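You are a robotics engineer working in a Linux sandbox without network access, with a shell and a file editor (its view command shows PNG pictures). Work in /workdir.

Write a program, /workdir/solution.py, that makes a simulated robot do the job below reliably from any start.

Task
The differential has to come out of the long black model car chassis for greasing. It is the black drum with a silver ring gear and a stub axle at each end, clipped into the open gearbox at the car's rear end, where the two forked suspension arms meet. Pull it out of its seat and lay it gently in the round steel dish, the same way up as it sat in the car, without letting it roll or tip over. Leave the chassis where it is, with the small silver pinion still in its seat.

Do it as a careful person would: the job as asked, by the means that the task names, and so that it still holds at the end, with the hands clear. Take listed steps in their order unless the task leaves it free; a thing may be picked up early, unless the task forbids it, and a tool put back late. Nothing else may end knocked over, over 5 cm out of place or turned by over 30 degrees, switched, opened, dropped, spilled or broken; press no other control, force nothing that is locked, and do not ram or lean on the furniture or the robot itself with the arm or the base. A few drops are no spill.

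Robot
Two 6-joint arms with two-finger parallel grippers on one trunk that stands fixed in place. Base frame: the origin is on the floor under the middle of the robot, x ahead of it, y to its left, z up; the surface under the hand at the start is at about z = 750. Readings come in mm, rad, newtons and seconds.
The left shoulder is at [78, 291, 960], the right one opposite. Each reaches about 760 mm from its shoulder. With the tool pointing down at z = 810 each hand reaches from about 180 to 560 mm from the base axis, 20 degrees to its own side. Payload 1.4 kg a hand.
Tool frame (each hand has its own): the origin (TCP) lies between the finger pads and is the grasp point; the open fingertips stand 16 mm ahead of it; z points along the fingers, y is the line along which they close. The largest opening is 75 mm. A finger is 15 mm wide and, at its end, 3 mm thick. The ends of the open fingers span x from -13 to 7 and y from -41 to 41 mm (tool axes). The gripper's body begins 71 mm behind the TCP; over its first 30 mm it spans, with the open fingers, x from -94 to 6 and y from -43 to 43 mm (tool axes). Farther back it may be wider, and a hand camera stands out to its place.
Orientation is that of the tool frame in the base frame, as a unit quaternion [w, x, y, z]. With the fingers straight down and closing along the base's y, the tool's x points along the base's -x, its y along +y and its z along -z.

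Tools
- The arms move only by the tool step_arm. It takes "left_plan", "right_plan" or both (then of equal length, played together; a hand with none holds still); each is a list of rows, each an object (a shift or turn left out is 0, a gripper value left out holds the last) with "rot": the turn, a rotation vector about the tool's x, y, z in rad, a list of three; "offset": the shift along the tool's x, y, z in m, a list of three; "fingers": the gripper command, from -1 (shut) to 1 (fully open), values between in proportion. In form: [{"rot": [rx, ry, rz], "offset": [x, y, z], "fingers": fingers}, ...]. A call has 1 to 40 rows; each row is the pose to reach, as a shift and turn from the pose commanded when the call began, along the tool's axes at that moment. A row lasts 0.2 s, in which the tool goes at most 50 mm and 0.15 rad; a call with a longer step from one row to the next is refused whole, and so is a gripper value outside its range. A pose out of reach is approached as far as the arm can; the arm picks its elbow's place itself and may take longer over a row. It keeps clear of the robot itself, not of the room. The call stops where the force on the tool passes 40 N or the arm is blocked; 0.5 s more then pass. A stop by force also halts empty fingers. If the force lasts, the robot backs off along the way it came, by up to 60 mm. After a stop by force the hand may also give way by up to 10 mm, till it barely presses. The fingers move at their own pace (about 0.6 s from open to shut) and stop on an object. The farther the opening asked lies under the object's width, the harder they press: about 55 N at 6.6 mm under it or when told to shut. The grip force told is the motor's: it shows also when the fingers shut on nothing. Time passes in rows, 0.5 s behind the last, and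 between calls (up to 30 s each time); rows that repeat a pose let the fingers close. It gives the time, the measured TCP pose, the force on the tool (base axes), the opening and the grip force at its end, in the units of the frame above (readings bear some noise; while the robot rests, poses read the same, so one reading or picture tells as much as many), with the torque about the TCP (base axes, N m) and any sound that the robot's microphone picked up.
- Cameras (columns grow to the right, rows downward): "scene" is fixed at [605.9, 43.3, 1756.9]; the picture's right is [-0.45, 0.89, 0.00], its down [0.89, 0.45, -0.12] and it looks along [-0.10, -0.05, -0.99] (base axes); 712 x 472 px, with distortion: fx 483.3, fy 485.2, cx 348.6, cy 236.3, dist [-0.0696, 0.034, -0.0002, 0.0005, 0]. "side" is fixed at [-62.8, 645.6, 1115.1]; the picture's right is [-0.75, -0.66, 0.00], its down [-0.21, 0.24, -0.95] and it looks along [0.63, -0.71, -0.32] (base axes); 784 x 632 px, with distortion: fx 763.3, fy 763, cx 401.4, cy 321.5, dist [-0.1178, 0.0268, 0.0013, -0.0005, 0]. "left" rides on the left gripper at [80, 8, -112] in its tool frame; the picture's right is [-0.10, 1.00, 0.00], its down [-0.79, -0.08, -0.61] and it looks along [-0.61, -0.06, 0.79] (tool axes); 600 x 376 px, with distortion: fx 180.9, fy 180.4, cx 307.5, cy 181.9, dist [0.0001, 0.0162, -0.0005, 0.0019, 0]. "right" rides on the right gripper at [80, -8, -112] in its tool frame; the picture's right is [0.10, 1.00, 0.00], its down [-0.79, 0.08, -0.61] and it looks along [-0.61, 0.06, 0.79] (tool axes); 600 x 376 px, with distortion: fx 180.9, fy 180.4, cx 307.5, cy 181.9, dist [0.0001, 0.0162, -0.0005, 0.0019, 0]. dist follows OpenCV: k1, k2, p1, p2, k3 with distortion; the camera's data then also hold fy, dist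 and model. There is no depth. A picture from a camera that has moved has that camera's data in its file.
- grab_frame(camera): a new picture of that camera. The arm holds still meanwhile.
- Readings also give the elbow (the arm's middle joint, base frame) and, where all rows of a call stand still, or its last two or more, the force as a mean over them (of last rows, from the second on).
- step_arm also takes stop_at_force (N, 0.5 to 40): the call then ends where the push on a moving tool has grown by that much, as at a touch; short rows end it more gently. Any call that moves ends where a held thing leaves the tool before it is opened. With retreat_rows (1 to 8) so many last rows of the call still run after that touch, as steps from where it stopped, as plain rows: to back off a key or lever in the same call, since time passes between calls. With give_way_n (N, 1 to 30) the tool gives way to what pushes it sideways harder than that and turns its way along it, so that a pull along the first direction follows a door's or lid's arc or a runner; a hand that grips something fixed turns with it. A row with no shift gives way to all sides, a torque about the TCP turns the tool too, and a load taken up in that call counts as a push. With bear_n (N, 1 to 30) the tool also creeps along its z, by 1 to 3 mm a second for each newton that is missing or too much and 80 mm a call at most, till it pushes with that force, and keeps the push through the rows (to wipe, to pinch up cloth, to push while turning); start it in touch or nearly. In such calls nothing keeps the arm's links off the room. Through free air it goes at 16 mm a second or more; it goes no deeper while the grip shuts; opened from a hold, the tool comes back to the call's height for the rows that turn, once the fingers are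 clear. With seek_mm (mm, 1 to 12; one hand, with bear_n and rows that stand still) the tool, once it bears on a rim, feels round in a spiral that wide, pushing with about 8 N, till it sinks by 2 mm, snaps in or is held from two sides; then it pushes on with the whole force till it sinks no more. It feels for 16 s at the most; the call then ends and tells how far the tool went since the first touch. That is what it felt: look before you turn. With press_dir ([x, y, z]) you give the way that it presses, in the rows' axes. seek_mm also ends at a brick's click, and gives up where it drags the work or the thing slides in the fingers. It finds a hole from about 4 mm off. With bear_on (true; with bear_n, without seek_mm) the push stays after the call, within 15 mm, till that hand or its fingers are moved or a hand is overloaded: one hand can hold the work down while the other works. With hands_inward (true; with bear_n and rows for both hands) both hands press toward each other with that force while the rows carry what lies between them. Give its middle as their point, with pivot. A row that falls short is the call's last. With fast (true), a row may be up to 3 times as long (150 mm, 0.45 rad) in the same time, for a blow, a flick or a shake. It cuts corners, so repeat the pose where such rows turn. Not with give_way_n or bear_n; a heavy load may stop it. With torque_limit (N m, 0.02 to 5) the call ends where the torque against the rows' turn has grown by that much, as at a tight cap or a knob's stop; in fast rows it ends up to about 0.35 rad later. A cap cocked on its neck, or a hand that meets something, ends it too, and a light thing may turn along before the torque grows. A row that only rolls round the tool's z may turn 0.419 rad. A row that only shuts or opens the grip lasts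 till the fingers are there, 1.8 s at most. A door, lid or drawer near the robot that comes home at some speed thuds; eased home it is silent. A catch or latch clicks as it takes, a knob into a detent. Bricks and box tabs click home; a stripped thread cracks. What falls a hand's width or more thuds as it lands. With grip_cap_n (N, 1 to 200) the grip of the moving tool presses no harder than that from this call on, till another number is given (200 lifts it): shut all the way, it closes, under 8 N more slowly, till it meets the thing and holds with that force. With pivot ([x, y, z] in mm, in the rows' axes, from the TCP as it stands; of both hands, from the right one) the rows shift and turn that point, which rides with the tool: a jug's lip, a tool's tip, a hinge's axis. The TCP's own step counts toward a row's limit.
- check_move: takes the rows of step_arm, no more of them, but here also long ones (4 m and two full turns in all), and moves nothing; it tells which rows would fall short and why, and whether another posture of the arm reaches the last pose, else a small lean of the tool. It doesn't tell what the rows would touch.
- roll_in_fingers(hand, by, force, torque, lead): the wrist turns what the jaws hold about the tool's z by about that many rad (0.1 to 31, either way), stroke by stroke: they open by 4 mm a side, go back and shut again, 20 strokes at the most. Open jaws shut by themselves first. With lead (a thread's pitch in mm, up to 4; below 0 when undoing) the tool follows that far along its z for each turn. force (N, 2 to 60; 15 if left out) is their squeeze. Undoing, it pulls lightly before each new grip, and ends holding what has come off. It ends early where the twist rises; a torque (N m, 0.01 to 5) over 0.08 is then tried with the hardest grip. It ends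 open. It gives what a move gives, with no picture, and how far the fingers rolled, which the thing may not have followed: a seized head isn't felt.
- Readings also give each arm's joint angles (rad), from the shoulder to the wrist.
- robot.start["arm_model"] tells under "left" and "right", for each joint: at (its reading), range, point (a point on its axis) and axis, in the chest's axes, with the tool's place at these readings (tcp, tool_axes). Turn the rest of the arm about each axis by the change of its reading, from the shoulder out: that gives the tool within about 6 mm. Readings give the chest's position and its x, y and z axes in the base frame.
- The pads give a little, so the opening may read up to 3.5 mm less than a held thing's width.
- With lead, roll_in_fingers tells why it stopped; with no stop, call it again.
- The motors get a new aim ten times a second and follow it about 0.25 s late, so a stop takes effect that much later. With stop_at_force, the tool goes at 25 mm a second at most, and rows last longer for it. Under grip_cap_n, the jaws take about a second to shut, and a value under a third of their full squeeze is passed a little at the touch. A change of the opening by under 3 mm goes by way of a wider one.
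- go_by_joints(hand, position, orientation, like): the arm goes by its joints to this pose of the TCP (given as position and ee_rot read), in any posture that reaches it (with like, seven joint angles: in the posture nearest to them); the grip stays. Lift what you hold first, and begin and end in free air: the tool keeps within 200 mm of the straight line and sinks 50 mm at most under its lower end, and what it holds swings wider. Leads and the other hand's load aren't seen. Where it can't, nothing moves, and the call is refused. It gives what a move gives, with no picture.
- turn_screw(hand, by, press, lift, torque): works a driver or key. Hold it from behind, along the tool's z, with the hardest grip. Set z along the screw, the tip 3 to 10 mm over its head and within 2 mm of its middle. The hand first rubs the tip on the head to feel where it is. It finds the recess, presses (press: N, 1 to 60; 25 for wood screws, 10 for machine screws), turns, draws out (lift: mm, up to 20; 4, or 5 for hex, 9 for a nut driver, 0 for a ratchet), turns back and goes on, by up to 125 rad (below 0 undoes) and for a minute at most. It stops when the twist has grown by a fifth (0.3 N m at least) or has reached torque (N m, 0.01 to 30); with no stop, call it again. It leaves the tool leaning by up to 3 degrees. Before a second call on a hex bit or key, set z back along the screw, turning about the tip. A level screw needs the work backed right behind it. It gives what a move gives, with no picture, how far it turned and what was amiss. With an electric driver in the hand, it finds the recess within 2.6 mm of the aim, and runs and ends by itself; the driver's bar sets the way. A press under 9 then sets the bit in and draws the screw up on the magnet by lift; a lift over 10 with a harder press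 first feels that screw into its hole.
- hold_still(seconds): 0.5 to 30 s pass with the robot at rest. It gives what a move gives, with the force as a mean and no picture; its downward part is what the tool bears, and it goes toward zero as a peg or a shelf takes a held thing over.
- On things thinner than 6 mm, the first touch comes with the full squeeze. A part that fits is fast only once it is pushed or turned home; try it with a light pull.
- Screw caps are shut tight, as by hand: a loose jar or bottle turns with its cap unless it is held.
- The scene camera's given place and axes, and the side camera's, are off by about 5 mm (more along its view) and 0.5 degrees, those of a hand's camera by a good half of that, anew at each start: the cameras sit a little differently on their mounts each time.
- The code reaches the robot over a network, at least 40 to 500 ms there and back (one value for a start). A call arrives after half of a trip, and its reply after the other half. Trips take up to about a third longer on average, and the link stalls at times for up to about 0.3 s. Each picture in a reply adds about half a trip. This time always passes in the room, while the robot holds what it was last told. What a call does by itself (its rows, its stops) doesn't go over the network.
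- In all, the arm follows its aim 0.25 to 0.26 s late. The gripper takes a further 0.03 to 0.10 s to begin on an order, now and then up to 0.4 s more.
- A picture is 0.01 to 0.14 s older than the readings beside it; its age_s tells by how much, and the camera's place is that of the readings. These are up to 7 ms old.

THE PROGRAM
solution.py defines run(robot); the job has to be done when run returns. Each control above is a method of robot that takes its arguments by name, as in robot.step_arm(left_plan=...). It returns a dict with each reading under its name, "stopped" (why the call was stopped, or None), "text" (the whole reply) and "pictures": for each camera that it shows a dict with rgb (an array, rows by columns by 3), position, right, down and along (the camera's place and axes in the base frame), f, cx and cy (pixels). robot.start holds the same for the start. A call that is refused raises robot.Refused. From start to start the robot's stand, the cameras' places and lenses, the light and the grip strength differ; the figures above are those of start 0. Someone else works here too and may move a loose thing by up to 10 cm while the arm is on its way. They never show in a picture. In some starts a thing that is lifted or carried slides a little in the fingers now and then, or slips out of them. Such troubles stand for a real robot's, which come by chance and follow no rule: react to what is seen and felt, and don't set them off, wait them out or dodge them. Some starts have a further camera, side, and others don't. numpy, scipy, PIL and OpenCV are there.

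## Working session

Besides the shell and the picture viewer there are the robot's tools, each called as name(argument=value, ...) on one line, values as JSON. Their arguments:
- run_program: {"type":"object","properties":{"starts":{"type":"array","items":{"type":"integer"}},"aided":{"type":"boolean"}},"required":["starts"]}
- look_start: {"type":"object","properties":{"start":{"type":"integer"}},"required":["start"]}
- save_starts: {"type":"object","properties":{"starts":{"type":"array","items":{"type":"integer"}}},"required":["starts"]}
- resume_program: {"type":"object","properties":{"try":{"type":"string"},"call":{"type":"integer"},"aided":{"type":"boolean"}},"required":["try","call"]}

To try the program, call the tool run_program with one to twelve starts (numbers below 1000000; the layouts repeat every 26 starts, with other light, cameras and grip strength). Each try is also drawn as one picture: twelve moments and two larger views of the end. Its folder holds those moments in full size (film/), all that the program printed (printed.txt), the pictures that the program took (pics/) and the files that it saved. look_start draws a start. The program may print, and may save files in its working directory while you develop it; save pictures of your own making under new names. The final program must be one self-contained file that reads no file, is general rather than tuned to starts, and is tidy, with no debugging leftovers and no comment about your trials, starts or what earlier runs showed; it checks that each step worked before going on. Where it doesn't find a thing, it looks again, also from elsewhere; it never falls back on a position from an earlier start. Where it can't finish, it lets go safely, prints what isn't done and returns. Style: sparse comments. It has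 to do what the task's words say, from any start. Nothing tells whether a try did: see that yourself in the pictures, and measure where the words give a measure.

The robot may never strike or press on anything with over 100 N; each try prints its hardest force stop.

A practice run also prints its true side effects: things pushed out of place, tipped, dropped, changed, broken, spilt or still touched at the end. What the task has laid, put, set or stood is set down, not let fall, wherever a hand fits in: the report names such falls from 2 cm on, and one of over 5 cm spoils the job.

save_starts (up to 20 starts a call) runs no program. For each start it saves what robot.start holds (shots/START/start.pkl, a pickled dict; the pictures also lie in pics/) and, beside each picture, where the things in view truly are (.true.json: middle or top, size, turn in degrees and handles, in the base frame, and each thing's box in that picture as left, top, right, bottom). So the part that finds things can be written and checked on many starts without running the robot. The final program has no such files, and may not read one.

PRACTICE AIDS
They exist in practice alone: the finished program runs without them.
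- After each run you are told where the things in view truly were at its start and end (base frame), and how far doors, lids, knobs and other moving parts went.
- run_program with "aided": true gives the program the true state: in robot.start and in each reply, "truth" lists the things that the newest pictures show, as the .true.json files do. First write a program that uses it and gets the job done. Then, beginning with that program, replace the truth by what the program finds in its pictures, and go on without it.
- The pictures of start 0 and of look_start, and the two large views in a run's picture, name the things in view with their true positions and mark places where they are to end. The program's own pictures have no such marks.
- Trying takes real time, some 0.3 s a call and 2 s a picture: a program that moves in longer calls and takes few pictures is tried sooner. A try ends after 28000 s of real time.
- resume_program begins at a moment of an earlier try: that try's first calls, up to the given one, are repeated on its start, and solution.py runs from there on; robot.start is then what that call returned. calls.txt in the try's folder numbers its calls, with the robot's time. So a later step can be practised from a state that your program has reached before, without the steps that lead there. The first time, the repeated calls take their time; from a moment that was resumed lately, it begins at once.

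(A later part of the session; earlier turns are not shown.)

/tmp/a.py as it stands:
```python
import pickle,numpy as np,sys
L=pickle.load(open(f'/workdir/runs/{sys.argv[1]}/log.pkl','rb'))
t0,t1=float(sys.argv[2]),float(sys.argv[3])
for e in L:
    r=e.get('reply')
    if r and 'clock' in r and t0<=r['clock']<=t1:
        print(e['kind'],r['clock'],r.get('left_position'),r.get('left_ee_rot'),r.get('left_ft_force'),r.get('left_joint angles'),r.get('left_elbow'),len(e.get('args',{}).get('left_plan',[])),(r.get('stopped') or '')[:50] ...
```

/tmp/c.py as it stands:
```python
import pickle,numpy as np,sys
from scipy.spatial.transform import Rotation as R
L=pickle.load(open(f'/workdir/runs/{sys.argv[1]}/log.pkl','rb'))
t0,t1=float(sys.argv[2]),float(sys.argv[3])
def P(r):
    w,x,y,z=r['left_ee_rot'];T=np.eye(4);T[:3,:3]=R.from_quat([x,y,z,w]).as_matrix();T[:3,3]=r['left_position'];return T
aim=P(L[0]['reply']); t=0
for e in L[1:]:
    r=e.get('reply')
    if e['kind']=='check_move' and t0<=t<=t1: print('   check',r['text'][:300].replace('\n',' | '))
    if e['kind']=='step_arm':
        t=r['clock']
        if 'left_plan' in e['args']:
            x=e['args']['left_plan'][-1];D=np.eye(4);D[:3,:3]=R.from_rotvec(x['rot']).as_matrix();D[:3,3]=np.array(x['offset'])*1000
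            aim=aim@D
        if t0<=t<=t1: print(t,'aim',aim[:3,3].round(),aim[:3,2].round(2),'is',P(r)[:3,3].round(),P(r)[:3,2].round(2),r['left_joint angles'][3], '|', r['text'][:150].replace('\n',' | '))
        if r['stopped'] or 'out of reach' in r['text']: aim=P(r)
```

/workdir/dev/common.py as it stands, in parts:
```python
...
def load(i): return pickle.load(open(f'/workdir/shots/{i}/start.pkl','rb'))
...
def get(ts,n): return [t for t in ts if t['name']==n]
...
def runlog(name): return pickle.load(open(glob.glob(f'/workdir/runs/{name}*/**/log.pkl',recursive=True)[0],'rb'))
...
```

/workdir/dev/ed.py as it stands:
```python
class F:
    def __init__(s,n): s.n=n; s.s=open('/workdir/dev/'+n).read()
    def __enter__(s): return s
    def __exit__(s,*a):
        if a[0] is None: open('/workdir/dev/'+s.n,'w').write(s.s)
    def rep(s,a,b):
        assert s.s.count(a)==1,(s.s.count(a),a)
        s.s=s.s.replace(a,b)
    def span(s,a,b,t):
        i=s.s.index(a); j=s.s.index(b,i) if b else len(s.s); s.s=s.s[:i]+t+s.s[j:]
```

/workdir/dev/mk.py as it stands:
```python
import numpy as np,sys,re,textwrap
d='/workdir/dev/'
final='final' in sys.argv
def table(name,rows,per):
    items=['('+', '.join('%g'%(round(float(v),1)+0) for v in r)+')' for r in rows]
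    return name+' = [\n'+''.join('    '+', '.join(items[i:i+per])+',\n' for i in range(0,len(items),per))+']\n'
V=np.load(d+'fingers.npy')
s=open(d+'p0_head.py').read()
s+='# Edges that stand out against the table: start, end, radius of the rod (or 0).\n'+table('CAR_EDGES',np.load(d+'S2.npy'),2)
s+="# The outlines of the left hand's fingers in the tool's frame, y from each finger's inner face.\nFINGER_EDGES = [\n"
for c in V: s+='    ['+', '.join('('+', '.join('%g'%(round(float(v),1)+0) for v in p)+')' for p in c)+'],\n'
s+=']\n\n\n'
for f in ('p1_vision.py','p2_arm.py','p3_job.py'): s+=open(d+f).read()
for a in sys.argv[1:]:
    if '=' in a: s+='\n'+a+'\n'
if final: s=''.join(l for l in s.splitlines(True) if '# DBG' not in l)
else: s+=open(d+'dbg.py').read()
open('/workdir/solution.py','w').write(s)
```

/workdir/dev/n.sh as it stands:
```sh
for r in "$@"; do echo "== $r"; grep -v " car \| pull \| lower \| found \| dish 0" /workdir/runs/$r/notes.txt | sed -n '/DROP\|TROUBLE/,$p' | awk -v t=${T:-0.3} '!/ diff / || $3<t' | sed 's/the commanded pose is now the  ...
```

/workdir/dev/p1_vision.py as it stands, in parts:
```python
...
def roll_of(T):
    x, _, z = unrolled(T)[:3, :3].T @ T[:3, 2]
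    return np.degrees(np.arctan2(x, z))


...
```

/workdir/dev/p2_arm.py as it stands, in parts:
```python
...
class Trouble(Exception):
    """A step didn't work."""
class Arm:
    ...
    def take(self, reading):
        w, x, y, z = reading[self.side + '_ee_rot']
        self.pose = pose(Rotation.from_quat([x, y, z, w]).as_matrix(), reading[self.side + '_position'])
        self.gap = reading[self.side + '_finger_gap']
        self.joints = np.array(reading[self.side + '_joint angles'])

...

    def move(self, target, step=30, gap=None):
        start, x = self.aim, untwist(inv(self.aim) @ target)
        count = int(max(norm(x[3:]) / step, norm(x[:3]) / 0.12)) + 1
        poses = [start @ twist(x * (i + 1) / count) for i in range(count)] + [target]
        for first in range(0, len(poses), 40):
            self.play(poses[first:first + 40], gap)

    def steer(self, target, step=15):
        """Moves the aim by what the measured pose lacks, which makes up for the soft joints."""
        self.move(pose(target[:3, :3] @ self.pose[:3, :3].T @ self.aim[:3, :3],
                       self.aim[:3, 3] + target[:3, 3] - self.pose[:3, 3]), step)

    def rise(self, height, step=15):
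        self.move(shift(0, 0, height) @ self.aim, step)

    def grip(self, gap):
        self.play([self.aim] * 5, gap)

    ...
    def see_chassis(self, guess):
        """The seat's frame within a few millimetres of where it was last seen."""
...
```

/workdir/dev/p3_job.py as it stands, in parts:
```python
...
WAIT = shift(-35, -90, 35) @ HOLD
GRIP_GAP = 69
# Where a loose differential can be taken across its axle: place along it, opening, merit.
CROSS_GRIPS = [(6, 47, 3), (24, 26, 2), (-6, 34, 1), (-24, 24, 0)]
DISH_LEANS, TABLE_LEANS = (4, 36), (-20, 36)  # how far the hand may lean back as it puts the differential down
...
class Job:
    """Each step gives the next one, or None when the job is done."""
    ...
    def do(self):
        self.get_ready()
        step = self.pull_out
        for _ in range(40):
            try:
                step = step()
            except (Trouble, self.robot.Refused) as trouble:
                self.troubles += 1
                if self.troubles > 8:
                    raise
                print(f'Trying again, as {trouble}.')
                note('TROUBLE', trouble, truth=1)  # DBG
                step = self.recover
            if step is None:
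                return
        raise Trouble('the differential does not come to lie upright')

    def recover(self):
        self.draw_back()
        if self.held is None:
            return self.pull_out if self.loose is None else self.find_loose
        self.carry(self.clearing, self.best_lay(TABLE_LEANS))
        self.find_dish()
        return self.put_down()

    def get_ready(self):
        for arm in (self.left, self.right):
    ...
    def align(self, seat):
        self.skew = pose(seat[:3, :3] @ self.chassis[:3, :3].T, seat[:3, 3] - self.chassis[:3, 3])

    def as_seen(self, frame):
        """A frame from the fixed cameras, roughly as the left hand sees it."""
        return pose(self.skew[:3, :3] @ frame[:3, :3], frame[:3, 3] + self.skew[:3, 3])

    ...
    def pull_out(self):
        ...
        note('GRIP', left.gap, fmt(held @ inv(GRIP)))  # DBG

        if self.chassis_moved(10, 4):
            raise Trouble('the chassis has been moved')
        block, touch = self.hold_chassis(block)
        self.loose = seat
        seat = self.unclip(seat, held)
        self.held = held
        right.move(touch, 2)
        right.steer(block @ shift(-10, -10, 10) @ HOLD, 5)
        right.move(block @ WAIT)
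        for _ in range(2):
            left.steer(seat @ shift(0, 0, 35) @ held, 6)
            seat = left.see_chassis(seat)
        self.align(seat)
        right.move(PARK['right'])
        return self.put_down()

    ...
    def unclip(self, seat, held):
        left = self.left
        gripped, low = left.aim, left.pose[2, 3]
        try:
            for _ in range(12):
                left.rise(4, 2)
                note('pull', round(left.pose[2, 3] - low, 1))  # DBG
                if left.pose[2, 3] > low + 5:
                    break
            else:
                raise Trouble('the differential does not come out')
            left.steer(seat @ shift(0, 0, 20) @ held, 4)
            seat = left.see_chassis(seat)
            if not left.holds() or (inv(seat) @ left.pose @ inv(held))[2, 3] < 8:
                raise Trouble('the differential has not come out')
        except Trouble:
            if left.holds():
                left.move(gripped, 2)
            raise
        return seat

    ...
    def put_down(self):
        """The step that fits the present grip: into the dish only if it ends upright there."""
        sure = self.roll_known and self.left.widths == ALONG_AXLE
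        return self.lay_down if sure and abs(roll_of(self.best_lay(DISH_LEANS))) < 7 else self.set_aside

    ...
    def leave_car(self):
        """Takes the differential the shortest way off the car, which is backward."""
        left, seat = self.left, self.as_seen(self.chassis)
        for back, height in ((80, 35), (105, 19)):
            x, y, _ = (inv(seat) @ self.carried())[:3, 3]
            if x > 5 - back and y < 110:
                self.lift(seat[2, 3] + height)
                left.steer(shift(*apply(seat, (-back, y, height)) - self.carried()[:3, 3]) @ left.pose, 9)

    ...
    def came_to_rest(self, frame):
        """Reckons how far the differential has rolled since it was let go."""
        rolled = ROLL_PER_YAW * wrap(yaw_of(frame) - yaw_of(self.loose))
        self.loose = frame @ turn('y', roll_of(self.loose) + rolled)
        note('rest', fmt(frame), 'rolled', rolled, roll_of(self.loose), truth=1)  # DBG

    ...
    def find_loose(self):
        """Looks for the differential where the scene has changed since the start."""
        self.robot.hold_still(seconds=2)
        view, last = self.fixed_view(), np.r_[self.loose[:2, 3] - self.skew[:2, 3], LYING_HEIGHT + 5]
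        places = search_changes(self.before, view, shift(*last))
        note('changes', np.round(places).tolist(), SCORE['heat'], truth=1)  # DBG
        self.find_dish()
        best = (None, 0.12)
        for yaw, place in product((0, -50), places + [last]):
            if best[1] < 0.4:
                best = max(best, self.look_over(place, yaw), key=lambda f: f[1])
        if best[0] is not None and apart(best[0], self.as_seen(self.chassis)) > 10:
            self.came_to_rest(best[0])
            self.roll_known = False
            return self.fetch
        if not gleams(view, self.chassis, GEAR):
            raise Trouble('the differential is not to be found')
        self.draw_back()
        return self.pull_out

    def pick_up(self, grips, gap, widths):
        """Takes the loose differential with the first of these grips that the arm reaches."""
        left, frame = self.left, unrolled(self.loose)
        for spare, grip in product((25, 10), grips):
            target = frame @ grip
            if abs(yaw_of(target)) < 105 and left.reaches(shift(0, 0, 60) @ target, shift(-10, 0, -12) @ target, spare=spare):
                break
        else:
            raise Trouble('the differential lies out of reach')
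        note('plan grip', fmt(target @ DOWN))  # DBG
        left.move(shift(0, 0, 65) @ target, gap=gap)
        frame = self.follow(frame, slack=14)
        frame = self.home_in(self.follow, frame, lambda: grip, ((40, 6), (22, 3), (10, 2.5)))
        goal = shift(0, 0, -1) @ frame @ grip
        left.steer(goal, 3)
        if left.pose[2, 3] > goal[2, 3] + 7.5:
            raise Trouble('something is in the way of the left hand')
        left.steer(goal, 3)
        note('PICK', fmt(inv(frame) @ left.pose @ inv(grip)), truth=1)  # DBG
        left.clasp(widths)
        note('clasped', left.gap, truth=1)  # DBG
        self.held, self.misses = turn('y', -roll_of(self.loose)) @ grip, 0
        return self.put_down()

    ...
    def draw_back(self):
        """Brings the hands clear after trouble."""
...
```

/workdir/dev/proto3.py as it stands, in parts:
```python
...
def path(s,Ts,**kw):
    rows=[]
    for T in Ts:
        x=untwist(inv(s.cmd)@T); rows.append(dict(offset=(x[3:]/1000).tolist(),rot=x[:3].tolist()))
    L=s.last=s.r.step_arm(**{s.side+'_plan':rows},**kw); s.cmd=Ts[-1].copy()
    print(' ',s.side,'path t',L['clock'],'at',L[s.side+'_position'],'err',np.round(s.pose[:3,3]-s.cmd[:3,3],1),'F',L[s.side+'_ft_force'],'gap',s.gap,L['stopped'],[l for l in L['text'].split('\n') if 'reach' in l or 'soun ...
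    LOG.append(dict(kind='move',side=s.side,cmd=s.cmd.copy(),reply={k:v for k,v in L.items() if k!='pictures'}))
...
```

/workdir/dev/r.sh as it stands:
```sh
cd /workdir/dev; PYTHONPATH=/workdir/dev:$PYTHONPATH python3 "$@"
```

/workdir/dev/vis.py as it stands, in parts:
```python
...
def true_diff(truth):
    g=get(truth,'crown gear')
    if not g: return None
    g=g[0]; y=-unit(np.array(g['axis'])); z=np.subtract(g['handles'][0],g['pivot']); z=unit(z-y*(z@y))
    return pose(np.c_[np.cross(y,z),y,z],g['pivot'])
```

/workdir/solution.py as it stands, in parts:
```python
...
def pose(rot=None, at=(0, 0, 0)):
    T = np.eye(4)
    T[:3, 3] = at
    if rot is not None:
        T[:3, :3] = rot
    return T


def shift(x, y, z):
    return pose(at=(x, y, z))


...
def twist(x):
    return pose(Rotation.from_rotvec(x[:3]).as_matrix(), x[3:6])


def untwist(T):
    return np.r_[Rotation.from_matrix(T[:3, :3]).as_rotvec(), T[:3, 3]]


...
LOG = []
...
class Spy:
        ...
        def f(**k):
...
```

```bash
cd /workdir; sed -i 's/ | cut -c1-170; done/ | grep -v "plan grip\\|sights\\| !! \\[\\] forced\\| !! \\[\\] stopped\\| PICK " | sed "s,the left arm stopped in ,,; s,(left hand): the ,," | cut -c1-150; done/' dev/n.sh; T=0.12 bash dev/n.sh 027_start35 027_start36
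```

```text
== 027_start35
65.0 TROUBLE the right arm stopped in row 1 held thing left the tool TRUE [456  70 782] yaw 1 rise 0 roll -34
80.0 changes [] [] TRUE [456  70 782] yaw 1 rise 0 roll -34
88.3 diff 0.11 [-12.7, 0.2, -1.3, 9.1, -15.8, -28.3] rise -13 
125.4 GRIP 61.4 [-0.3, -0.2, 0.2, 1.9, -0.8, 0.1] 
125.4 again 0.75 [0.0, 0.0, 0.0, 0.0, 0.0, 0.0] 
133.6 PRESS [-1.6 -1.3 -7.5] 
157.1 yaw 0 0.0 
157.1 DROP at 5 of 10 
159.1 TROUBLE the left arm forced drop TRUE [346  19 765] yaw 15 rise 14 roll 11
167.4 changes [[329.0, -66.0, 769.0], [461.0, 72.0, 769.0]] [0.2409999966621399, 0.1379999965429306] TRUE [314 -60 764] yaw 105 rise 16 roll 34
171.3 rest [8.7, 11.1, 103.5, 312.9, -71.8, 765.9] rolled -282.57 75.12 TRUE [314 -60 764] yaw 105 rise 16 roll 34
171.3 fetch 6 [17, 16, 15, 14] 
188.0 clasped 32.0 TRUE [314 -59 764] yaw 104 rise 16 roll 34
188.0 yaw 0 63.0 
193.9 TROUBLE row 8 held thing left the tool TRUE [288 -55 764] yaw 136 rise 17 roll 0
203.0 changes [[303.0, -61.0, 769.0], [461.0, 73.0, 769.0], [249.0, -235.0, 769.0]] [0.39899998903274536, 0.0820000022649765, 0.07199999690055847] TRU
206.9 rest [8.2, 19.8, 133.7, 283.7, -66.5, 771.9] rolled -116.01 -42.86 TRUE [288 -55 764] yaw 136 rise 16 roll 0
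206.9 fetch 6 [17, 16, 15, 14] 
224.3 clasped 32.2 TRUE [288 -55 764] yaw 137 rise 17 roll 0
224.3 yaw 0 -33.0 
260.4 aside [-0.2, 0.1, 0.0, 1.9, 0.6, 5.9] TRUE [366 367 765] yaw 0 rise 8 roll 14
268.6 rest [16.0, 0.3, 2.4, 362.1, 366.2, 766.7] rolled -6.95 -41.93 TRUE [363 362 764] yaw 3 rise 16 roll 4
280.4 ROLL -1.93 True TRUE [363 362 764] yaw 3 rise 16 roll 4
294.0 clasped 61.4 TRUE [364 361 764] yaw 2 rise 16 roll 0
294.0 yaw 0 0.0 
317.8 laid [9.0, -0.2, -0.2, 0.1, 3.7, 0.1] TRUE [332 254 769] yaw 1 rise 10 roll 0
323.9 rest [16.5, 0.0, 0.2, 330.0, 246.9, 776.2] rolled -1.69 -3.73 TRUE [332 251 768] yaw 1 rise 16 roll 0
329.5 end (np.float64(0.0), np.True_, np.False_, np.True_) TRUE [332 251 768] yaw 1 rise 16 roll 0
== 027_start36
67.5 DROP at 1 of 10 
69.4 TROUBLE the left arm forced drop TRUE [412  18 786] yaw 17 rise -8 roll 34
78.1 changes [[395.0, 15.0, 769.0]] [0.05299999937415123] TRUE [412  18 786] yaw 17 rise -8 roll 34
131.3 TROUBLE the fingers have missed their hold TRUE [413  15 786] yaw 20 rise -6 roll 34
134.7 !! ['right hand out of reach, approached as far as the arm can: row 2 (row 2: joint 3 at its end (1 is at the shoulder); short by 10.0 mm and 0.
147.5 changes [[394.0, 18.0, 769.0]] [0.08500000089406967] TRUE [413  17 786] yaw 18 rise -8 roll 33
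163.2 rest [-11.9, -1.6, 15.7, 409.8, 5.0, 795.7] rolled -50.8 -52.78 TRUE [413  17 786] yaw 18 rise -8 roll 33
163.2 fetch 6 [6, 3, 2, 3] 
186.1 clasped 32.1 TRUE [414  16 790] yaw 16 rise -7 roll 22
186.1 yaw 0 -42.0 
225.0 aside [-0.2, 0.4, 0.0, -1.1, 3.6, 5.4] TRUE [382 285 766] yaw -3 rise 4 roll 31
233.8 rest [11.0, -0.4, -4.0, 380.8, 274.7, 764.1] rolled 2.12 -41.53 TRUE [379 276 764] yaw 1 rise 16 roll 19
246.4 ROLL 17.47 True TRUE [379 276 764] yaw 1 rise 16 roll 19
263.3 clasped 61.6 TRUE [379 275 764] yaw 0 rise 16 roll 18
263.3 yaw -60 0.0 
290.0 laid [9.3, -0.6, -0.1, 2.3, 4.9, -0.4] TRUE [286 199 769] yaw -59 rise 9 roll 0
296.3 rest [15.7, -9.8, -63.4, 284.5, 191.4, 776.2] rolled 2.75 0.73 TRUE [284 196 768] yaw -59 rise 16 roll -3
303.9 end (np.float64(0.0), np.True_, np.False_, np.True_) TRUE [284 196 768] yaw -59 rise 16 roll -3
```

```bash
cd /workdir/dev; cat > /tmp/i.py <<'E'
from vis import *
import sys
L=runlog('027_start35')
print([t for t in L[0]['reply']['truth'] if t['name'] in('differential','crown gear')])
for run in sys.argv[1:]:
  print(run); last=None
  for e in runlog(run):
    r=e.get('reply') or {}
    if 'clock' in r: t=r['clock']
    if 'truth' in r:
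        d=get(r['truth'],'differential'); g=get(r['truth'],'crown gear')
        if d and g:
            D=true_diff(r['truth'])
            s=({k:v for k,v in d[0].items() if k not in('name','box','boxes','centre','size','top')},{k:v for k,v in g[0].items() if k in('turned','angle','at','now','state','value','open')},round(roll_of(D)/8))
            if s!=last: print(t,d[0]['centre'],d[0].get('size'),s[0],s[1],round(roll_of(D)))
            last=s
E
bash r.sh /tmp/i.py 027_start35 | cut -c1-900 | head -30
```

```text
[{'name': 'differential', 'centre': [456.0, 72.0, 782.0], 'size': [36.0, 12.0, 12.0], 'yaw': -90.0, 'tilt': 0, 'foot_top_z': [776.0, 788.0]}, {'name': 'crown gear', 'centre': [456.0, 75.0, 782.0], 'handles': [[456.0, 72.0, 794.0]], 'moves': 'turns', 'axis': [0.0, -1.0, 0.0], 'pivot': [456.0, 72.0, 782.0], 'now': -0.0, 'shut_open': [0.0, 360.0]}]
027_start35
0.0 [456.0, 72.0, 782.0] [36.0, 12.0, 12.0] {'yaw': -90.0, 'tilt': 0, 'foot_top_z': [776.0, 788.0]} {'now': -0.0} 0
39.2 [456.0, 72.0, 782.0] [36.0, 12.0, 12.0] {'yaw': -90.0, 'tilt': 0, 'foot_top_z': [776.0, 788.0]} {'now': 0.1} 0
45.1 [456.0, 73.0, 782.0] [36.0, 12.0, 12.0] {'yaw': -90.0, 'tilt': 2, 'foot_top_z': [776.0, 788.0]} {'now': -2.4} 0
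46.5 [455.0, 73.0, 784.0] [36.0, 12.0, 12.0] {'yaw': -90.0, 'tilt': 3, 'foot_top_z': [778.0, 790.0]} {'now': 2.5} 0
47.8 [454.0, 73.0, 786.0] [36.0, 12.0, 12.0] {'yaw': -90.0, 'tilt': 1, 'foot_top_z': [780.0, 792.0]} {'now': -0.1} 0
49.2 [452.0, 73.0, 789.0] [36.0, 12.0, 12.0] {'yaw': -90.0, 'tilt': 5, 'foot_top_z': [782.0, 795.0]} {'now': -6.6} 0
50.8 [453.0, 73.0, 801.0] [36.0, 12.0, 12.0] {'yaw': -90.0, 'tilt': 6, 'foot_top_z': [795.0, 808.0]} {'now': -6.6} 0
61.4 [453.0, 72.0, 802.0] [36.0, 12.0, 12.0] {'yaw': -90.0, 'tilt': 6, 'foot_top_z': [795.0, 808.0]} {'now': -6.6} 5
62.8 [457.0, 73.0, 816.0] [36.0, 12.0, 12.0] {'yaw': -90.0, 'tilt': 7, 'foot_top_z': [810.0, 823.0]} {'now': -6.6} 0
64.1 [456.0, 70.0, 782.0] [36.0, 12.0, 12.0] {'yaw': -89.0, 'tilt': 52, 'foot_top_z': [774.0, 790.0]} {'now': -20.3} -35
125.4 [456.0, 71.0, 782.0] [36.0, 12.0, 12.0] {'yaw': -90.0, 'tilt': 53, 'foot_top_z': [774.0, 790.0]} {'now': -20.5} -31
125.4 [456.0, 71.0, 782.0] [36.0, 12.0, 12.0] {'yaw': -90.0, 'tilt': 53, 'foot_top_z': [774.0, 790.0]} {'now': -20.7} -31
128.0 [456.0, 71.0, 782.0] [36.0, 12.0, 12.0] {'yaw': -90.0, 'tilt': 55, 'foot_top_z': [774.0, 790.0]} {'now': -22.7} -31
128.0 [456.0, 71.0, 782.0] [36.0, 12.0, 12.0] {'yaw': -90.0, 'tilt': 55, 'foot_top_z': [774.0, 790.0]} {'now': -22.8} -31
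129.4 [456.0, 71.0, 782.0] [36.0, 12.0, 12.0] {'yaw': -90.0, 'tilt': 56, 'foot_top_z': [774.0, 790.0]} {'now': -23.9} -31
131.6 [456.0, 71.0, 782.0] [36.0, 12.0, 12.0] {'yaw': -90.0, 'tilt': 60, 'foot_top_z': [774.0, 790.0]} {'now': -27.9} -31
133.6 [456.0, 71.0, 782.0] [36.0, 12.0, 12.0] {'yaw': -90.0, 'tilt': 60, 'foot_top_z': [774.0, 790.0]} {'now': -27.6} -31
134.8 [456.0, 71.0, 782.0] [36.0, 12.0, 12.0] {'yaw': -90.0, 'tilt': 60, 'foot_top_z': [774.0, 790.0]} {'now': -27.7} -31
135.9 [456.0, 71.0, 782.0] [36.0, 12.0, 12.0] {'yaw': -90.0, 'tilt': 60, 'foot_top_z': [774.0, 790.0]} {'now': -28.2} -31
137.1 [456.0, 71.0, 782.0] [36.0, 12.0, 12.0] {'yaw': -90.0, 'tilt': 62, 'foot_top_z': [774.0, 790.0]} {'now': -29.7} -35
138.3 [455.0, 72.0, 783.0] [36.0, 12.0, 12.0] {'yaw': -90.0, 'tilt': 75, 'foot_top_z': [776.0, 791.0]} {'now': -43.5} -29
139.5 [453.0, 73.0, 787.0] [36.0, 12.0, 12.0] {'yaw': -90.0, 'tilt': 111, 'foot_top_z': [779.0, 795.0]} {'now': -79.3} -35
141.1 [452.0, 73.0, 798.0] [36.0, 12.0, 12.0] {'yaw': -90.0, 'tilt': 110, 'foot_top_z': [790.0, 805.0]} {'now': -79.3} -31
148.4 [453.0, 72.0, 800.0] [36.0, 12.0, 12.0] {'yaw': -90.0, 'tilt': 111, 'foot_top_z': [793.0, 808.0]} {'now': -79.3} -29
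153.2 [455.0, 73.0, 816.0] [36.0, 12.0, 12.0] {'yaw': -90.0, 'tilt': 111, 'foot_top_z': [808.0, 824.0]} {'now': -79.3} -31
154.3 [456.0, 72.0, 817.0] [36.0, 12.0, 12.0] {'yaw': -90.0, 'tilt': 112, 'foot_top_z': [809.0, 824.0]} {'now': -79.3} -31
154.3 [456.0, 72.0, 817.0] [36.0, 12.0, 12.0] {'yaw': -90.0, 'tilt': 112, 'foot_top_z': [809.0, 825.0]} {'now': -79.3} -31
159.1 [346.0, 19.0, 765.0] [36.0, 12.0, 12.0] {'yaw': -75.0, 'tilt': 66, 'foot_top_z': [753.0, 777.0]} {'now': -79.3} 12
```

```bash
cd /workdir/dev; cat > /tmp/j.py <<'E'
from vis import *
import sys,os
for d in sorted(glob.glob('/workdir/runs/0*')):
  run=os.path.basename(d)
  if run[:3]<sys.argv[1] or not os.path.exists(d+'/log.pkl'): continue
  L=pickle.load(open(d+'/log.pkl','rb'))
  seq=[];on=False;c0=None;ch0=None
  for e in L:
    r=e.get('reply') or {}
    if e['kind']=='note' and e['a'][0]=='GRIP': on=True;seq=[];c0=None
    if 'truth' in r and on and e['kind']=='step_arm':
        dd=get(r['truth'],'differential'); g=get(r['truth'],'crown gear'); p=get(r['truth'],'pinion in its bearings')
        if dd and g:
            c=np.array(dd[0]['centre']); 
            if c0 is None: c0=c
            s=(int(c[0]-c0[0]),int(c[2]-782),round(g[0]['now']))
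            if not seq or s!=seq[-1]: seq.append(s)
            if c[2]>795: on=False; print(run,' '.join('%d/%d:%d'%s for s in seq[-6:]),' tilt',dd[0]['tilt'])
E
bash r.sh /tmp/j.py 013
```

```text
014_start1 0/0:0 -1/0:-1 -1/2:2 -2/4:5 -3/18:5  tilt 6
014_start3 0/0:0 -1/2:2 -1/3:5 -2/4:1 -2/20:1  tilt 1
014_start4 0/0:0 -1/2:2 -2/4:6 -3/20:6  tilt 7
015_start10 0/0:0 -1/1:0 -1/2:4 -2/4:7 -4/8:7 -3/19:7  tilt 8
015_start11 0/0:0 -1/2:4 -3/7:6 -2/17:6  tilt 6
015_start5 0/0:0 -1/2:2 -1/3:4 -2/4:4 -3/6:4 -1/19:4  tilt 5
015_start6 0/0:0 -1/3:4 -2/4:3 -3/5:2 -2/19:2  tilt 3
015_start7 2/1:2 -1/0:1 -2/0:1 -3/3:3 -6/7:-29 -16/16:-29  tilt 28
015_start8 0/0:0 0/1:0 -1/2:2 -2/4:4 -3/17:4  tilt 5
015_start9 0/0:0 0/0:-3 0/2:2 -1/3:5 -3/5:-3 -5/19:-3  tilt 2
016_start12 0/0:0 -1/0:-1 -1/2:2 -3/6:5 -2/17:5  tilt 6
016_start13 0/0:0 0/0:-1 -1/3:5 -4/6:4 -3/19:4  tilt 5
016_start15 0/0:0 0/1:0 -1/2:4 -1/4:4 -3/6:1 -2/19:1  tilt 1
016_start16 0/0:0 -1/0:-1 -1/2:3 -1/3:5 -2/7:6 -2/19:6  tilt 6
016_start17 -1/3:5 0/2:-2 -2/12:-2 -3/12:-2 -3/13:-2 -1/28:-2  tilt 4
016_start18 0/0:0 0/0:-2 -1/2:0 -1/3:5 -2/5:6 0/22:6  tilt 6
016_start19 -1/0:0 -1/1:0 -1/2:1 -2/4:5 -3/8:5 -2/21:5  tilt 5
016_start20 0/0:0 0/0:-1 -1/2:3 -2/4:4 -5/17:4  tilt 5
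016_start7 0/0:0 -1/2:2 -1/3:5 -3/6:0 -3/17:0  tilt 2
021_start12 0/0:0 -1/0:0 -1/2:3 -3/5:5 -2/21:5  tilt 6
021_start19 -1/0:0 -1/1:0 -1/2:2 -2/4:3 -2/6:3 -1/23:3  tilt 4
021_start4 0/0:0 -1/0:-1 -1/2:2 -2/5:5 -4/19:5  tilt 6
022_start19 0/0:0 0/1:0 -1/2:4 -1/3:7 -3/6:-1 -4/20:-1  tilt 0
023_start21 0/0:0 0/1:0 -1/2:4 -1/4:6 -2/5:6 -2/20:6  tilt 7
023_start22 0/0:0 -1/0:-1 -1/2:3 -2/3:5 -3/5:2 -3/18:2  tilt 3
023_start23 0/0:0 -1/0:-2 -1/3:7 -2/4:-2 -4/7:-8 -6/18:-8  tilt 7
024_start19 0/0:0 -1/0:0 -1/2:-1 -2/3:5 -4/7:6 -5/17:6  tilt 8
024_start22 0/0:0 0/0:-3 -1/2:2 -1/4:5 -3/19:5  tilt 6
025_start22 0/1:0 0/0:-1 -1/1:-1 -1/3:6 -3/6:5 -4/18:5  tilt 6
025_start24 0/0:0 -1/0:0 -1/1:0 -2/2:3 -4/6:2 -3/17:2  tilt 3
025_start25 0/0:0 0/1:-1 -1/2:3 -1/3:7 -3/6:5 -5/18:5  tilt 6
025_start26 0/0:0 0/2:2 -1/3:6 -4/6:4 -3/21:4  tilt 5
026_start27 0/0:0 0/1:0 -1/2:3 -2/4:2 -4/8:1 -2/20:1  tilt 2
026_start28 0/0:-1 -1/1:0 -1/2:3 -2/3:6 -4/7:-2 -3/21:-2  tilt 1
026_start29 0/0:0 0/0:-3 -2/3:5 -4/5:3 -2/19:3  tilt 4
026_start30 0/0:0 0/0:-2 -1/2:2 -2/4:7 -4/18:7  tilt 8
026_start31 0/0:0 -1/0:0 -1/1:-1 -2/3:6 -3/9:5 -1/17:5  tilt 6
026_start32 0/0:0 -1/0:-3 -2/2:4 -4/5:-14 -4/17:-14  tilt 12
027_start33 0/0:0 0/0:-2 0/0:-6 -1/2:-2 -2/5:6 -2/19:6  tilt 7
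027_start34 0/0:0 0/2:4 -1/2:4 -1/4:2 -4/6:-3 -4/18:-3  tilt 2
027_start35 0/0:0 0/0:-2 -1/2:2 -2/4:0 -4/7:-7 -3/19:-7  tilt 6
027_start35 0/0:-24 0/0:-28 0/0:-30 -1/1:-44 -3/5:-79 -4/16:-79  tilt 110
027_start36 0/0:0 -1/0:-4 -1/3:7 -2/6:7 -5/18:7  tilt 8
027_start37 1/0:19 0/0:19 0/0:16 -1/3:-12 -3/6:-15 -3/20:-15  tilt 27
027_start38 0/0:0 0/1:0 0/1:-1 -1/2:4 -2/5:3 -3/20:3  tilt 4
```

```bash
cd /workdir; T=0.12 bash dev/n.sh 027_start38 027_start37 027_start33 | grep -v "clasped\| yaw 0 \|changes"; grep " diff " runs/027_start36/notes.txt | awk '$1<170' | cut -c1-100
```

```text
== 027_start38
67.8 DROP at 5 of 11 
83.7 fetch -24 [8, 11, 4, 13] 
139.7 aside [-0.6, -0.0, 0.5, 0.6, 2.2, 7.5] TRUE [370 314 765] yaw -1 rise 12 roll -4
148.6 rest [14.1, 0.8, 6.5, 357.7, 308.0, 766.8] rolled -19.29 -9.08 TRUE [362 311 764] yaw 7 rise 16 roll -34
162.2 ROLL -37.08 False TRUE [362 311 764] yaw 7 rise 16 roll -34
176.5 TROUBLE row 1 force on the tool passed its limit at 40 N (the readings are from after the stop) TRUE [365 308 764] yaw 5 rise 16 roll -37
190.9 rest [9.9, 0.2, 2.7, 358.2, 305.8, 766.5] rolled 4.03 -33.04 TRUE [365 312 764] yaw 4 rise 16 roll -37
190.9 fetch 6 [17, 16, 15, 14] 
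272.9 TROUBLE row 1 force on the tool passed its limit at 40 N (the readings are from after the stop) TRUE [371 309 764] yaw -2 rise 16 roll -18
287.6 rest [10.7, -0.4, -4.7, 363.1, 303.1, 767.0] rolled 3.57 -30.98 TRUE [371 309 764] yaw -2 rise 16 roll -18
287.6 fetch 6 [17, 16, 15, 14] 
366.2 yaw -60 0.0 
394.2 laid [9.7, -0.5, 0.1, 1.4, 3.6, -0.1] TRUE [285 199 769] yaw -58 rise 11 roll 3
400.7 rest [10.0, -5.8, -59.9, 274.5, 207.9, 765.9] rolled 0.8 3.98 TRUE [283 198 768] yaw -57 rise 16 roll 0
408.4 end (np.float64(0.0), np.True_, np.False_, np.True_) TRUE [283 198 768] yaw -57 rise 16 roll 0
== 027_start37
80.0 diff 0.04 [-2.0, 0.0, -0.8, 17.7, -22.8, -7.9] rise -4 
121.3 GRIP 61.5 [0.1, -0.2, 0.1, 1.5, 0.2, -0.9] 
121.3 again 0.78 [0.0, 0.0, 0.0, 0.0, 0.0, 0.0] 
131.0 PRESS [ 2.7  2.9 -8.8] 
163.0 DROP at 11 of 21 
166.2 TROUBLE the left arm forced drop TRUE [303  65 764] yaw 71 rise 17 roll 154
178.9 rest [10.0, 10.8, 93.9, 299.1, 28.2, 770.3] rolled -256.91 99.4 TRUE [301  45 764] yaw 96 rise 17 roll 68
178.9 fetch 6 [17, 16, 15, 14] 
201.3 TROUBLE row 9 held thing left the tool TRUE [310  70 764] yaw 69 rise 16 roll 161
214.2 rest [11.1, 7.4, 66.8, 309.4, 54.2, 770.7] rolled 74.54 172.89 TRUE [310  71 764] yaw 69 rise 16 roll 165
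214.2 fetch 6 [17, 16, 15, 14] 
238.2 TROUBLE row 14 held thing left the tool TRUE [238  41 764] yaw 104 rise 17 roll 69
252.6 rest [10.0, 18.1, 121.3, 239.3, 7.8, 773.5] rolled -222.66 -54.02 TRUE [244  26 764] yaw 125 rise 16 roll 0
252.6 fetch 6 [17, 16, 15, 14] 
381.9 rest [14.1, -0.2, -1.9, 332.7, 192.3, 778.9] rolled 2.63 -0.58 TRUE [335 204 768] yaw 1 rise 16 roll 0
388.0 end (np.float64(0.0), np.True_, np.False_, np.True_) TRUE [335 204 768] yaw 1 rise 16 roll 0
== 027_start33
77.0 DROP at 8 of 11 
81.0 TROUBLE the left arm forced drop TRUE [286  87 764] yaw -99 rise 16 roll 159
94.6 rest [8.7, -10.2, -99.0, 278.7, 87.8, 771.6] rolled 266.2 -90.54 TRUE [286  87 764] yaw -99 rise 17 roll 163
94.6 fetch 6 [17, 16, 15, 14] 
119.7 TROUBLE row 9 held thing left the tool TRUE [297 108 764] yaw -83 rise 16 roll 177
133.4 rest [9.2, -8.3, -83.6, 290.4, 108.6, 771.3] rolled 23.12 -64.79 TRUE [297 108 764] yaw -83 rise 16 roll 177
133.4 fetch 6 [17, 16, 15, 14] 
184.6 aside [0.0, -0.1, -0.1, -0.3, 1.2, -7.1] TRUE [350 326 764] yaw -2 rise 15 roll -164
194.0 rest [11.7, -0.6, -6.0, 348.1, 321.4, 767.9] rolled 13.78 -36.61 TRUE [351 325 764] yaw -4 rise 16 roll -164
208.8 ROLL 21.39 True TRUE [351 325 764] yaw -4 rise 16 roll -164
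228.1 yaw -60 0.0 
234.0 TROUBLE row 1 held thing left the tool TRUE [342 307 764] yaw -5 rise 16 roll -163
249.0 rest [10.3, -0.7, -7.8, 338.7, 301.1, 765.9] rolled 5.59 28.42 TRUE [342 307 764] yaw -5 rise 16 roll -163
249.0 fetch 6 [17, 16, 15, 14] 
274.1 TROUBLE row 2 held thing left the tool TRUE [375 309 764] yaw 103 rise 17 roll 90
287.6 rest [11.7, 15.4, 104.6, 373.9, 302.6, 762.6] rolled -286.67 93.68 TRUE [375 308 764] yaw 103 rise 16 roll 90
287.6 fetch 6 [17, 16, 15, 14] 
339.9 aside [-0.7, -0.1, 0.1, 1.3, 2.3, 5.4] TRUE [353 322 765] yaw -1 rise 13 roll 84
349.3 rest [9.2, -0.5, -6.4, 352.3, 317.2, 765.2] rolled 14.6 101.57 TRUE [354 320 764] yaw -3 rise 16 roll 89
364.5 ROLL 102.57 False TRUE [354 320 764] yaw -3 rise 16 roll 89
419.4 rest [10.6, 0.5, 5.4, 351.1, 314.7, 765.0] rolled -17.16 36.5 TRUE [353 318 764] yaw 7 rise 16 roll 17
434.9 ROLL 21.5 True TRUE [353 318 764] yaw 7 rise 16 roll 17
454.7 yaw -60 0.0 
483.2 laid [9.2, 0.2, 0.2, 0.7, 3.4, 1.0] TRUE [285 199 769] yaw -59 rise 9 roll 0
490.2 rest [9.8, -6.0, -63.0, 275.9, 198.5, 768.2] rolled 7.28 8.61 TRUE [282 197 768] yaw -59 rise 16 roll 1
498.7 end (np.float64(4.0), np.True_, np.False_, np.True_) TRUE [282 197 768] yaw -59 rise 16 roll 1
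82.1 diff 0.38 [-7.5, -1.4, 17.6, 12.2, -4.0, -6.4] rise -8 
85.4 diff 0.34 [-6.4, -0.9, 12.6, 34.0, -4.7, -4.3] rise -7 
90.1 diff 0.15 [-19.9, -2.7, 14.4, 18.7, -11.2, -13.7] rise -20 
94.0 diff 0.34 [-17.5, -2.6, 15.6, 34.8, -9.2, -11.8] rise -18 
151.5 diff 0.35 [-8.1, -1.6, 18.8, 13.4, -7.2, -6.4] rise -8 
155.0 diff 0.37 [-11.1, -2.1, 18.7, 29.7, -5.9, 0.2] rise -11 
159.8 diff 0.31 [-19.4, -3.0, 16.1, 15.2, -12.9, -12.0] rise -20 
163.2 diff 0.12 [-13.4, -2.1, 16.2, 29.1, -5.5, 2.3] rise -14 
167.2 diff 0.23 [-0.9, 0.1, -0.4, 3.2, -0.8, -8.4] rise -12 
169.6 diff 0.23 [-1.3, -0.1, 0.4, 0.6, 2.3, 4.0] rise -14 
```

```bash
cd /workdir; python3 /tmp/a.py 027_start38 162 178 | cut -c1-200; python3 /tmp/a.py 027_start38 266 274 | cut -c1-200;  awk '$1>162 && $1<177' runs/027_start38/notes.txt | cut -c1-120; python3 /tmp/c.py 027_start38 165 177 | cut -c1-110
```

```text
step_arm 162.2 [341.4, 315.8, 799.6] [0.296, 0.005, 0.955, -0.004] [0.4, 0.5, -0.9] [-0.077, 0.038, 0.0, 2.693, -0.188, 1.517, -0.072] [90.2, 302.0, 1224.1] 3 
step_arm 164.7 [352.0, 303.5, 827.3] [0.278, 0.0, 0.954, 0.116] [-1.5, 0.0, -1.0] [0.148, 0.01, 0.0, 2.56, 0.031, 1.871, 0.063] [82.1, 297.0, 1224.0] 4 
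step_arm 166.9 [356.4, 297.7, 803.7] [0.273, 0.012, 0.955, 0.115] [0.6, 0.8, 1.5] [0.166, 0.122, 0.0, 2.569, -0.079, 1.871, 0.059] [110.9, 291.0, 1222.1] 3 
step_arm 169.2 [351.3, 301.2, 784.7] [0.271, 0.009, 0.955, 0.116] [0.1, -1.8, 2.3] [0.157, 0.187, 0.0, 2.611, -0.183, 1.871, 0.058] [128.1, 289.2, 1219.0] 3 
step_arm 171.7 [352.0, 306.1, 770.3] [0.268, 0.004, 0.955, 0.126] [-0.5, 0.2, 1.2] [0.15, 0.262, 0.0, 2.615, -0.253, 1.888, 0.056] [147.0, 286.9, 1215.1] 5 
step_arm 174.2 [350.5, 308.5, 765.6] [0.264, 0.004, 0.956, 0.131] [-6.1, -0.8, 12.5] [0.147, 0.284, 0.0, 2.616, -0.269, 1.895, 0.054] [153.0, 286.2, 1213.2] 5 
step_arm 175.5 [351.0, 308.5, 765.5] [0.266, 0.007, 0.955, 0.132] [-12.3, -2.2, 24.1] [0.148, 0.286, 0.0, 2.62, -0.279, 1.897, 0.045] [153.0, 286.2, 1213.2] 3 
step_arm 176.5 [355.0, 306.4, 763.1] [0.273, 0.007, 0.953, 0.129] [1.5, -0.5, -1.7] [0.152, 0.304, 0.0, 2.616, -0.309, 1.895, 0.051] [158.1, 285.0, 1211.8] 5 stopped in row 1 (left hand): the force on
step_arm 268.0 [359.9, 307.3, 773.4] [0.277, 0.065, 0.953, 0.105] [1.1, 0.9, 2.1] [0.113, 0.251, 0.0, 2.62, -0.291, 1.798, -0.089] [144.9, 290.0, 1215.9] 4 
step_arm 270.8 [360.6, 309.2, 764.7] [0.281, 0.062, 0.952, 0.109] [-4.3, -0.9, 11.2] [0.112, 0.295, 0.0, 2.632, -0.356, 1.805, -0.089] [156.0, 288.8, 1212.9] 6 
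step_arm 272.0 [360.7, 309.4, 764.6] [0.282, 0.065, 0.951, 0.109] [-10.7, 0.1, 16.5] [0.112, 0.297, 0.0, 2.634, -0.363, 1.805, -0.093] [157.0, 289.0, 1212.1] 3 
step_arm 272.9 [362.8, 308.2, 762.9] [0.286, 0.066, 0.95, 0.108] [-1.3, -0.9, 0.9] [0.113, 0.309, 0.0, 2.635, -0.386, 1.803, -0.094] [160.1, 289.1, 1211.0] 5 stopped in row 1 (left hand): the force on
162.2 diff 0.75 [-0.3, -0.2, -0.9, 1.9, -1.3, -4.1] rise 13 
162.2 ROLL -37.08 False TRUE [362 311 764] yaw 7 rise 16 roll -34
162.2 sights [(-7, 1), (-18, 0), (-31, 0), (-42, 1), (-51, 3), (-59, 0)] 
162.2 plan grip [14.1, -31.4, -0.1, 353.3, 304.3, 761.7] 
164.7 diff 0.81 [-0.5, -0.4, -1.8, -0.5, 3.0, -1.3] rise 12 
166.9 diff 0.86 [0.5, 0.3, 1.2, -0.9, 1.3, 1.7] rise 13 
169.2 diff 0.87 [1.0, 0.1, 0.5, 1.0, 1.3, -1.1] rise 14 
171.7 diff 0.87 [0.3, 0.1, 0.5, 1.1, 0.2, 0.0] rise 14 
175.5 PICK [0.2, 0.2, -0.8, -2.9, -0.4, 3.4] TRUE [362 311 764] yaw 7 rise 16 roll -34
176.5 !! [] stopped in row 1 (left hand): the force on the tool passed its limit at 40 N (the readings are from after th
176.5 TROUBLE the left arm stopped in row 1 (left hand): the force on the tool passed its limit at 40 N (the readings ar
166.9 aim [354. 299. 799.] [ 0.51  0.22 -0.83] is [356. 298. 804.] [ 0.52  0.21 -0.82] 2.569 | clock: 166.9 | 
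169.2 aim [349. 304. 781.] [ 0.5   0.23 -0.83] is [351. 301. 785.] [ 0.52  0.22 -0.83] 2.611 | clock: 169.2 | 
171.7 aim [351. 309. 768.] [ 0.5   0.25 -0.83] is [352. 306. 770.] [ 0.51  0.24 -0.82] 2.615 | clock: 171.7 | 
174.2 aim [353. 313. 759.] [ 0.5   0.27 -0.82] is [350. 308. 766.] [ 0.51  0.25 -0.83] 2.616 | clock: 174.2 | 
175.5 aim [356. 314. 755.] [ 0.51  0.27 -0.82] is [351. 308. 766.] [ 0.51  0.25 -0.82] 2.62 | clock: 175.5 | l
176.5 aim [356. 314. 755.] [ 0.51  0.27 -0.82] is [355. 306. 763.] [ 0.52  0.24 -0.82] 2.616 | clock: 176.5 | 
```

```bash
cd /workdir/dev; cat > /tmp/f.py <<'E'
from ed import F
with F('p2_arm.py') as f:
    f.rep("""        self.gap = reading[self.side + '_finger_gap']
""","""        self.gap, self.force = reading[self.side + '_finger_gap'], reading[self.side + '_ft_force']
""")
    f.span("    def move(self","        for first in","""    def move(self, target, step=30, gap=None, via=()):
        poses = [self.aim]
        for goal, pace in [*via, (target, step)]:
            start, x = poses[-1], untwist(inv(poses[-1]) @ goal)
            count = int(max(norm(x[3:]) / pace, norm(x[:3]) / 0.12)) + 1
            poses += [start @ twist(x * (i + 1) / count) for i in range(count)]
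        poses = poses[1:] + [target]
""")
with F('p3_job.py') as f:
    f.span("        right.move(touch, 2)\n","        return self.put_down()\n\n    def chassis_moved","""        right.move(block @ shift(0, -30, 0) @ WAIT, via=[(touch, 5), (shift(-10, -10, 18) @ touch, 6)])
        left.steer(seat @ shift(0, 0, 35) @ held, 6)
        self.align(left.see_chassis(seat))
""")
    f.rep("""                left.rise(4, 2)
""","""                left.move(shift(*seat[:3, :3] @ PULL) @ left.aim, 2)
""")
    f.rep("GRIP_GAP = 69\n","GRIP_GAP = 69\nPULL = (1, 0, 4)  # a little forward, as the soft wrist drifts back\n")
    f.rep("for back, height in ((80, 35), (105, 19)):","for back, height in ((82, 35), (95, 19)):")
    f.rep("""        goal = shift(0, 0, -1) @ frame @ grip
        left.steer(goal, 3)
        if left.pose[2, 3] > goal[2, 3] + 7.5:
            raise Trouble('something is in the way of the left hand')
        left.steer(goal, 3)
""","""        goal = shift(0, 0, -1) @ frame @ grip
        for _ in range(2):
            left.steer(goal, 3)
            if left.pose[2, 3] > goal[2, 3] + 7.5:
                raise Trouble('something is in the way of the left hand')
            if left.force[2] > 6:
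                left.rise(2)
                break
""")
    f.rep("if self.troubles > 8:","if self.troubles > 11:")
    f.rep("for _ in range(40):","for _ in range(60):")
    f.span("        if best[0] is not None and apart","        if not gleams","""        off = None if best[0] is None else inv(self.as_seen(self.chassis)) @ best[0]
        self.roll_known = False
        if off is not None and (norm(off[:3, 3] * (1, 1, 0.5)) > 9 or off[1, 1] < np.cos(np.radians(10))):
            self.came_to_rest(best[0])
            return self.fetch
""")
E
bash r.sh /tmp/f.py; cat > exp.py <<'E'

def _run(robot):
    global PULL
    job = Job(robot); job.get_ready(); job.put_down = lambda: None
    k = int(robot.start['left_position'][0] * 10 + robot.start['right_position'][0] * 10)
    def hinge():
        t = [e for e in LOG if 'truth' in e.get('reply', {})][-1]['reply']['truth']
        return [x['now'] for x in t if x['name'] == 'crown gear']
    for i in range(4):
        PULL = ((0, 1, 2)[(i + k) % 3], 0, 4)
        try:
            h = hinge(); job.pull_out(); print('PULL', i, PULL, h, hinge())
            seat = job.as_seen(job.chassis)
            for z in (12, 6): job.left.steer(seat @ shift(0, 0, z) @ job.held, 5); seat = job.left.see_chassis(seat)
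            job.left.steer(seat @ shift(0, 0, 4) @ job.held, 5)
            job.left.grip(GRIP_GAP); job.held = None
        except Trouble as t: print('T', t); job.held = None
        job.draw_back()
E
python3 mk.py; cat exp.py >> ../solution.py
```

```text
(no output)
```

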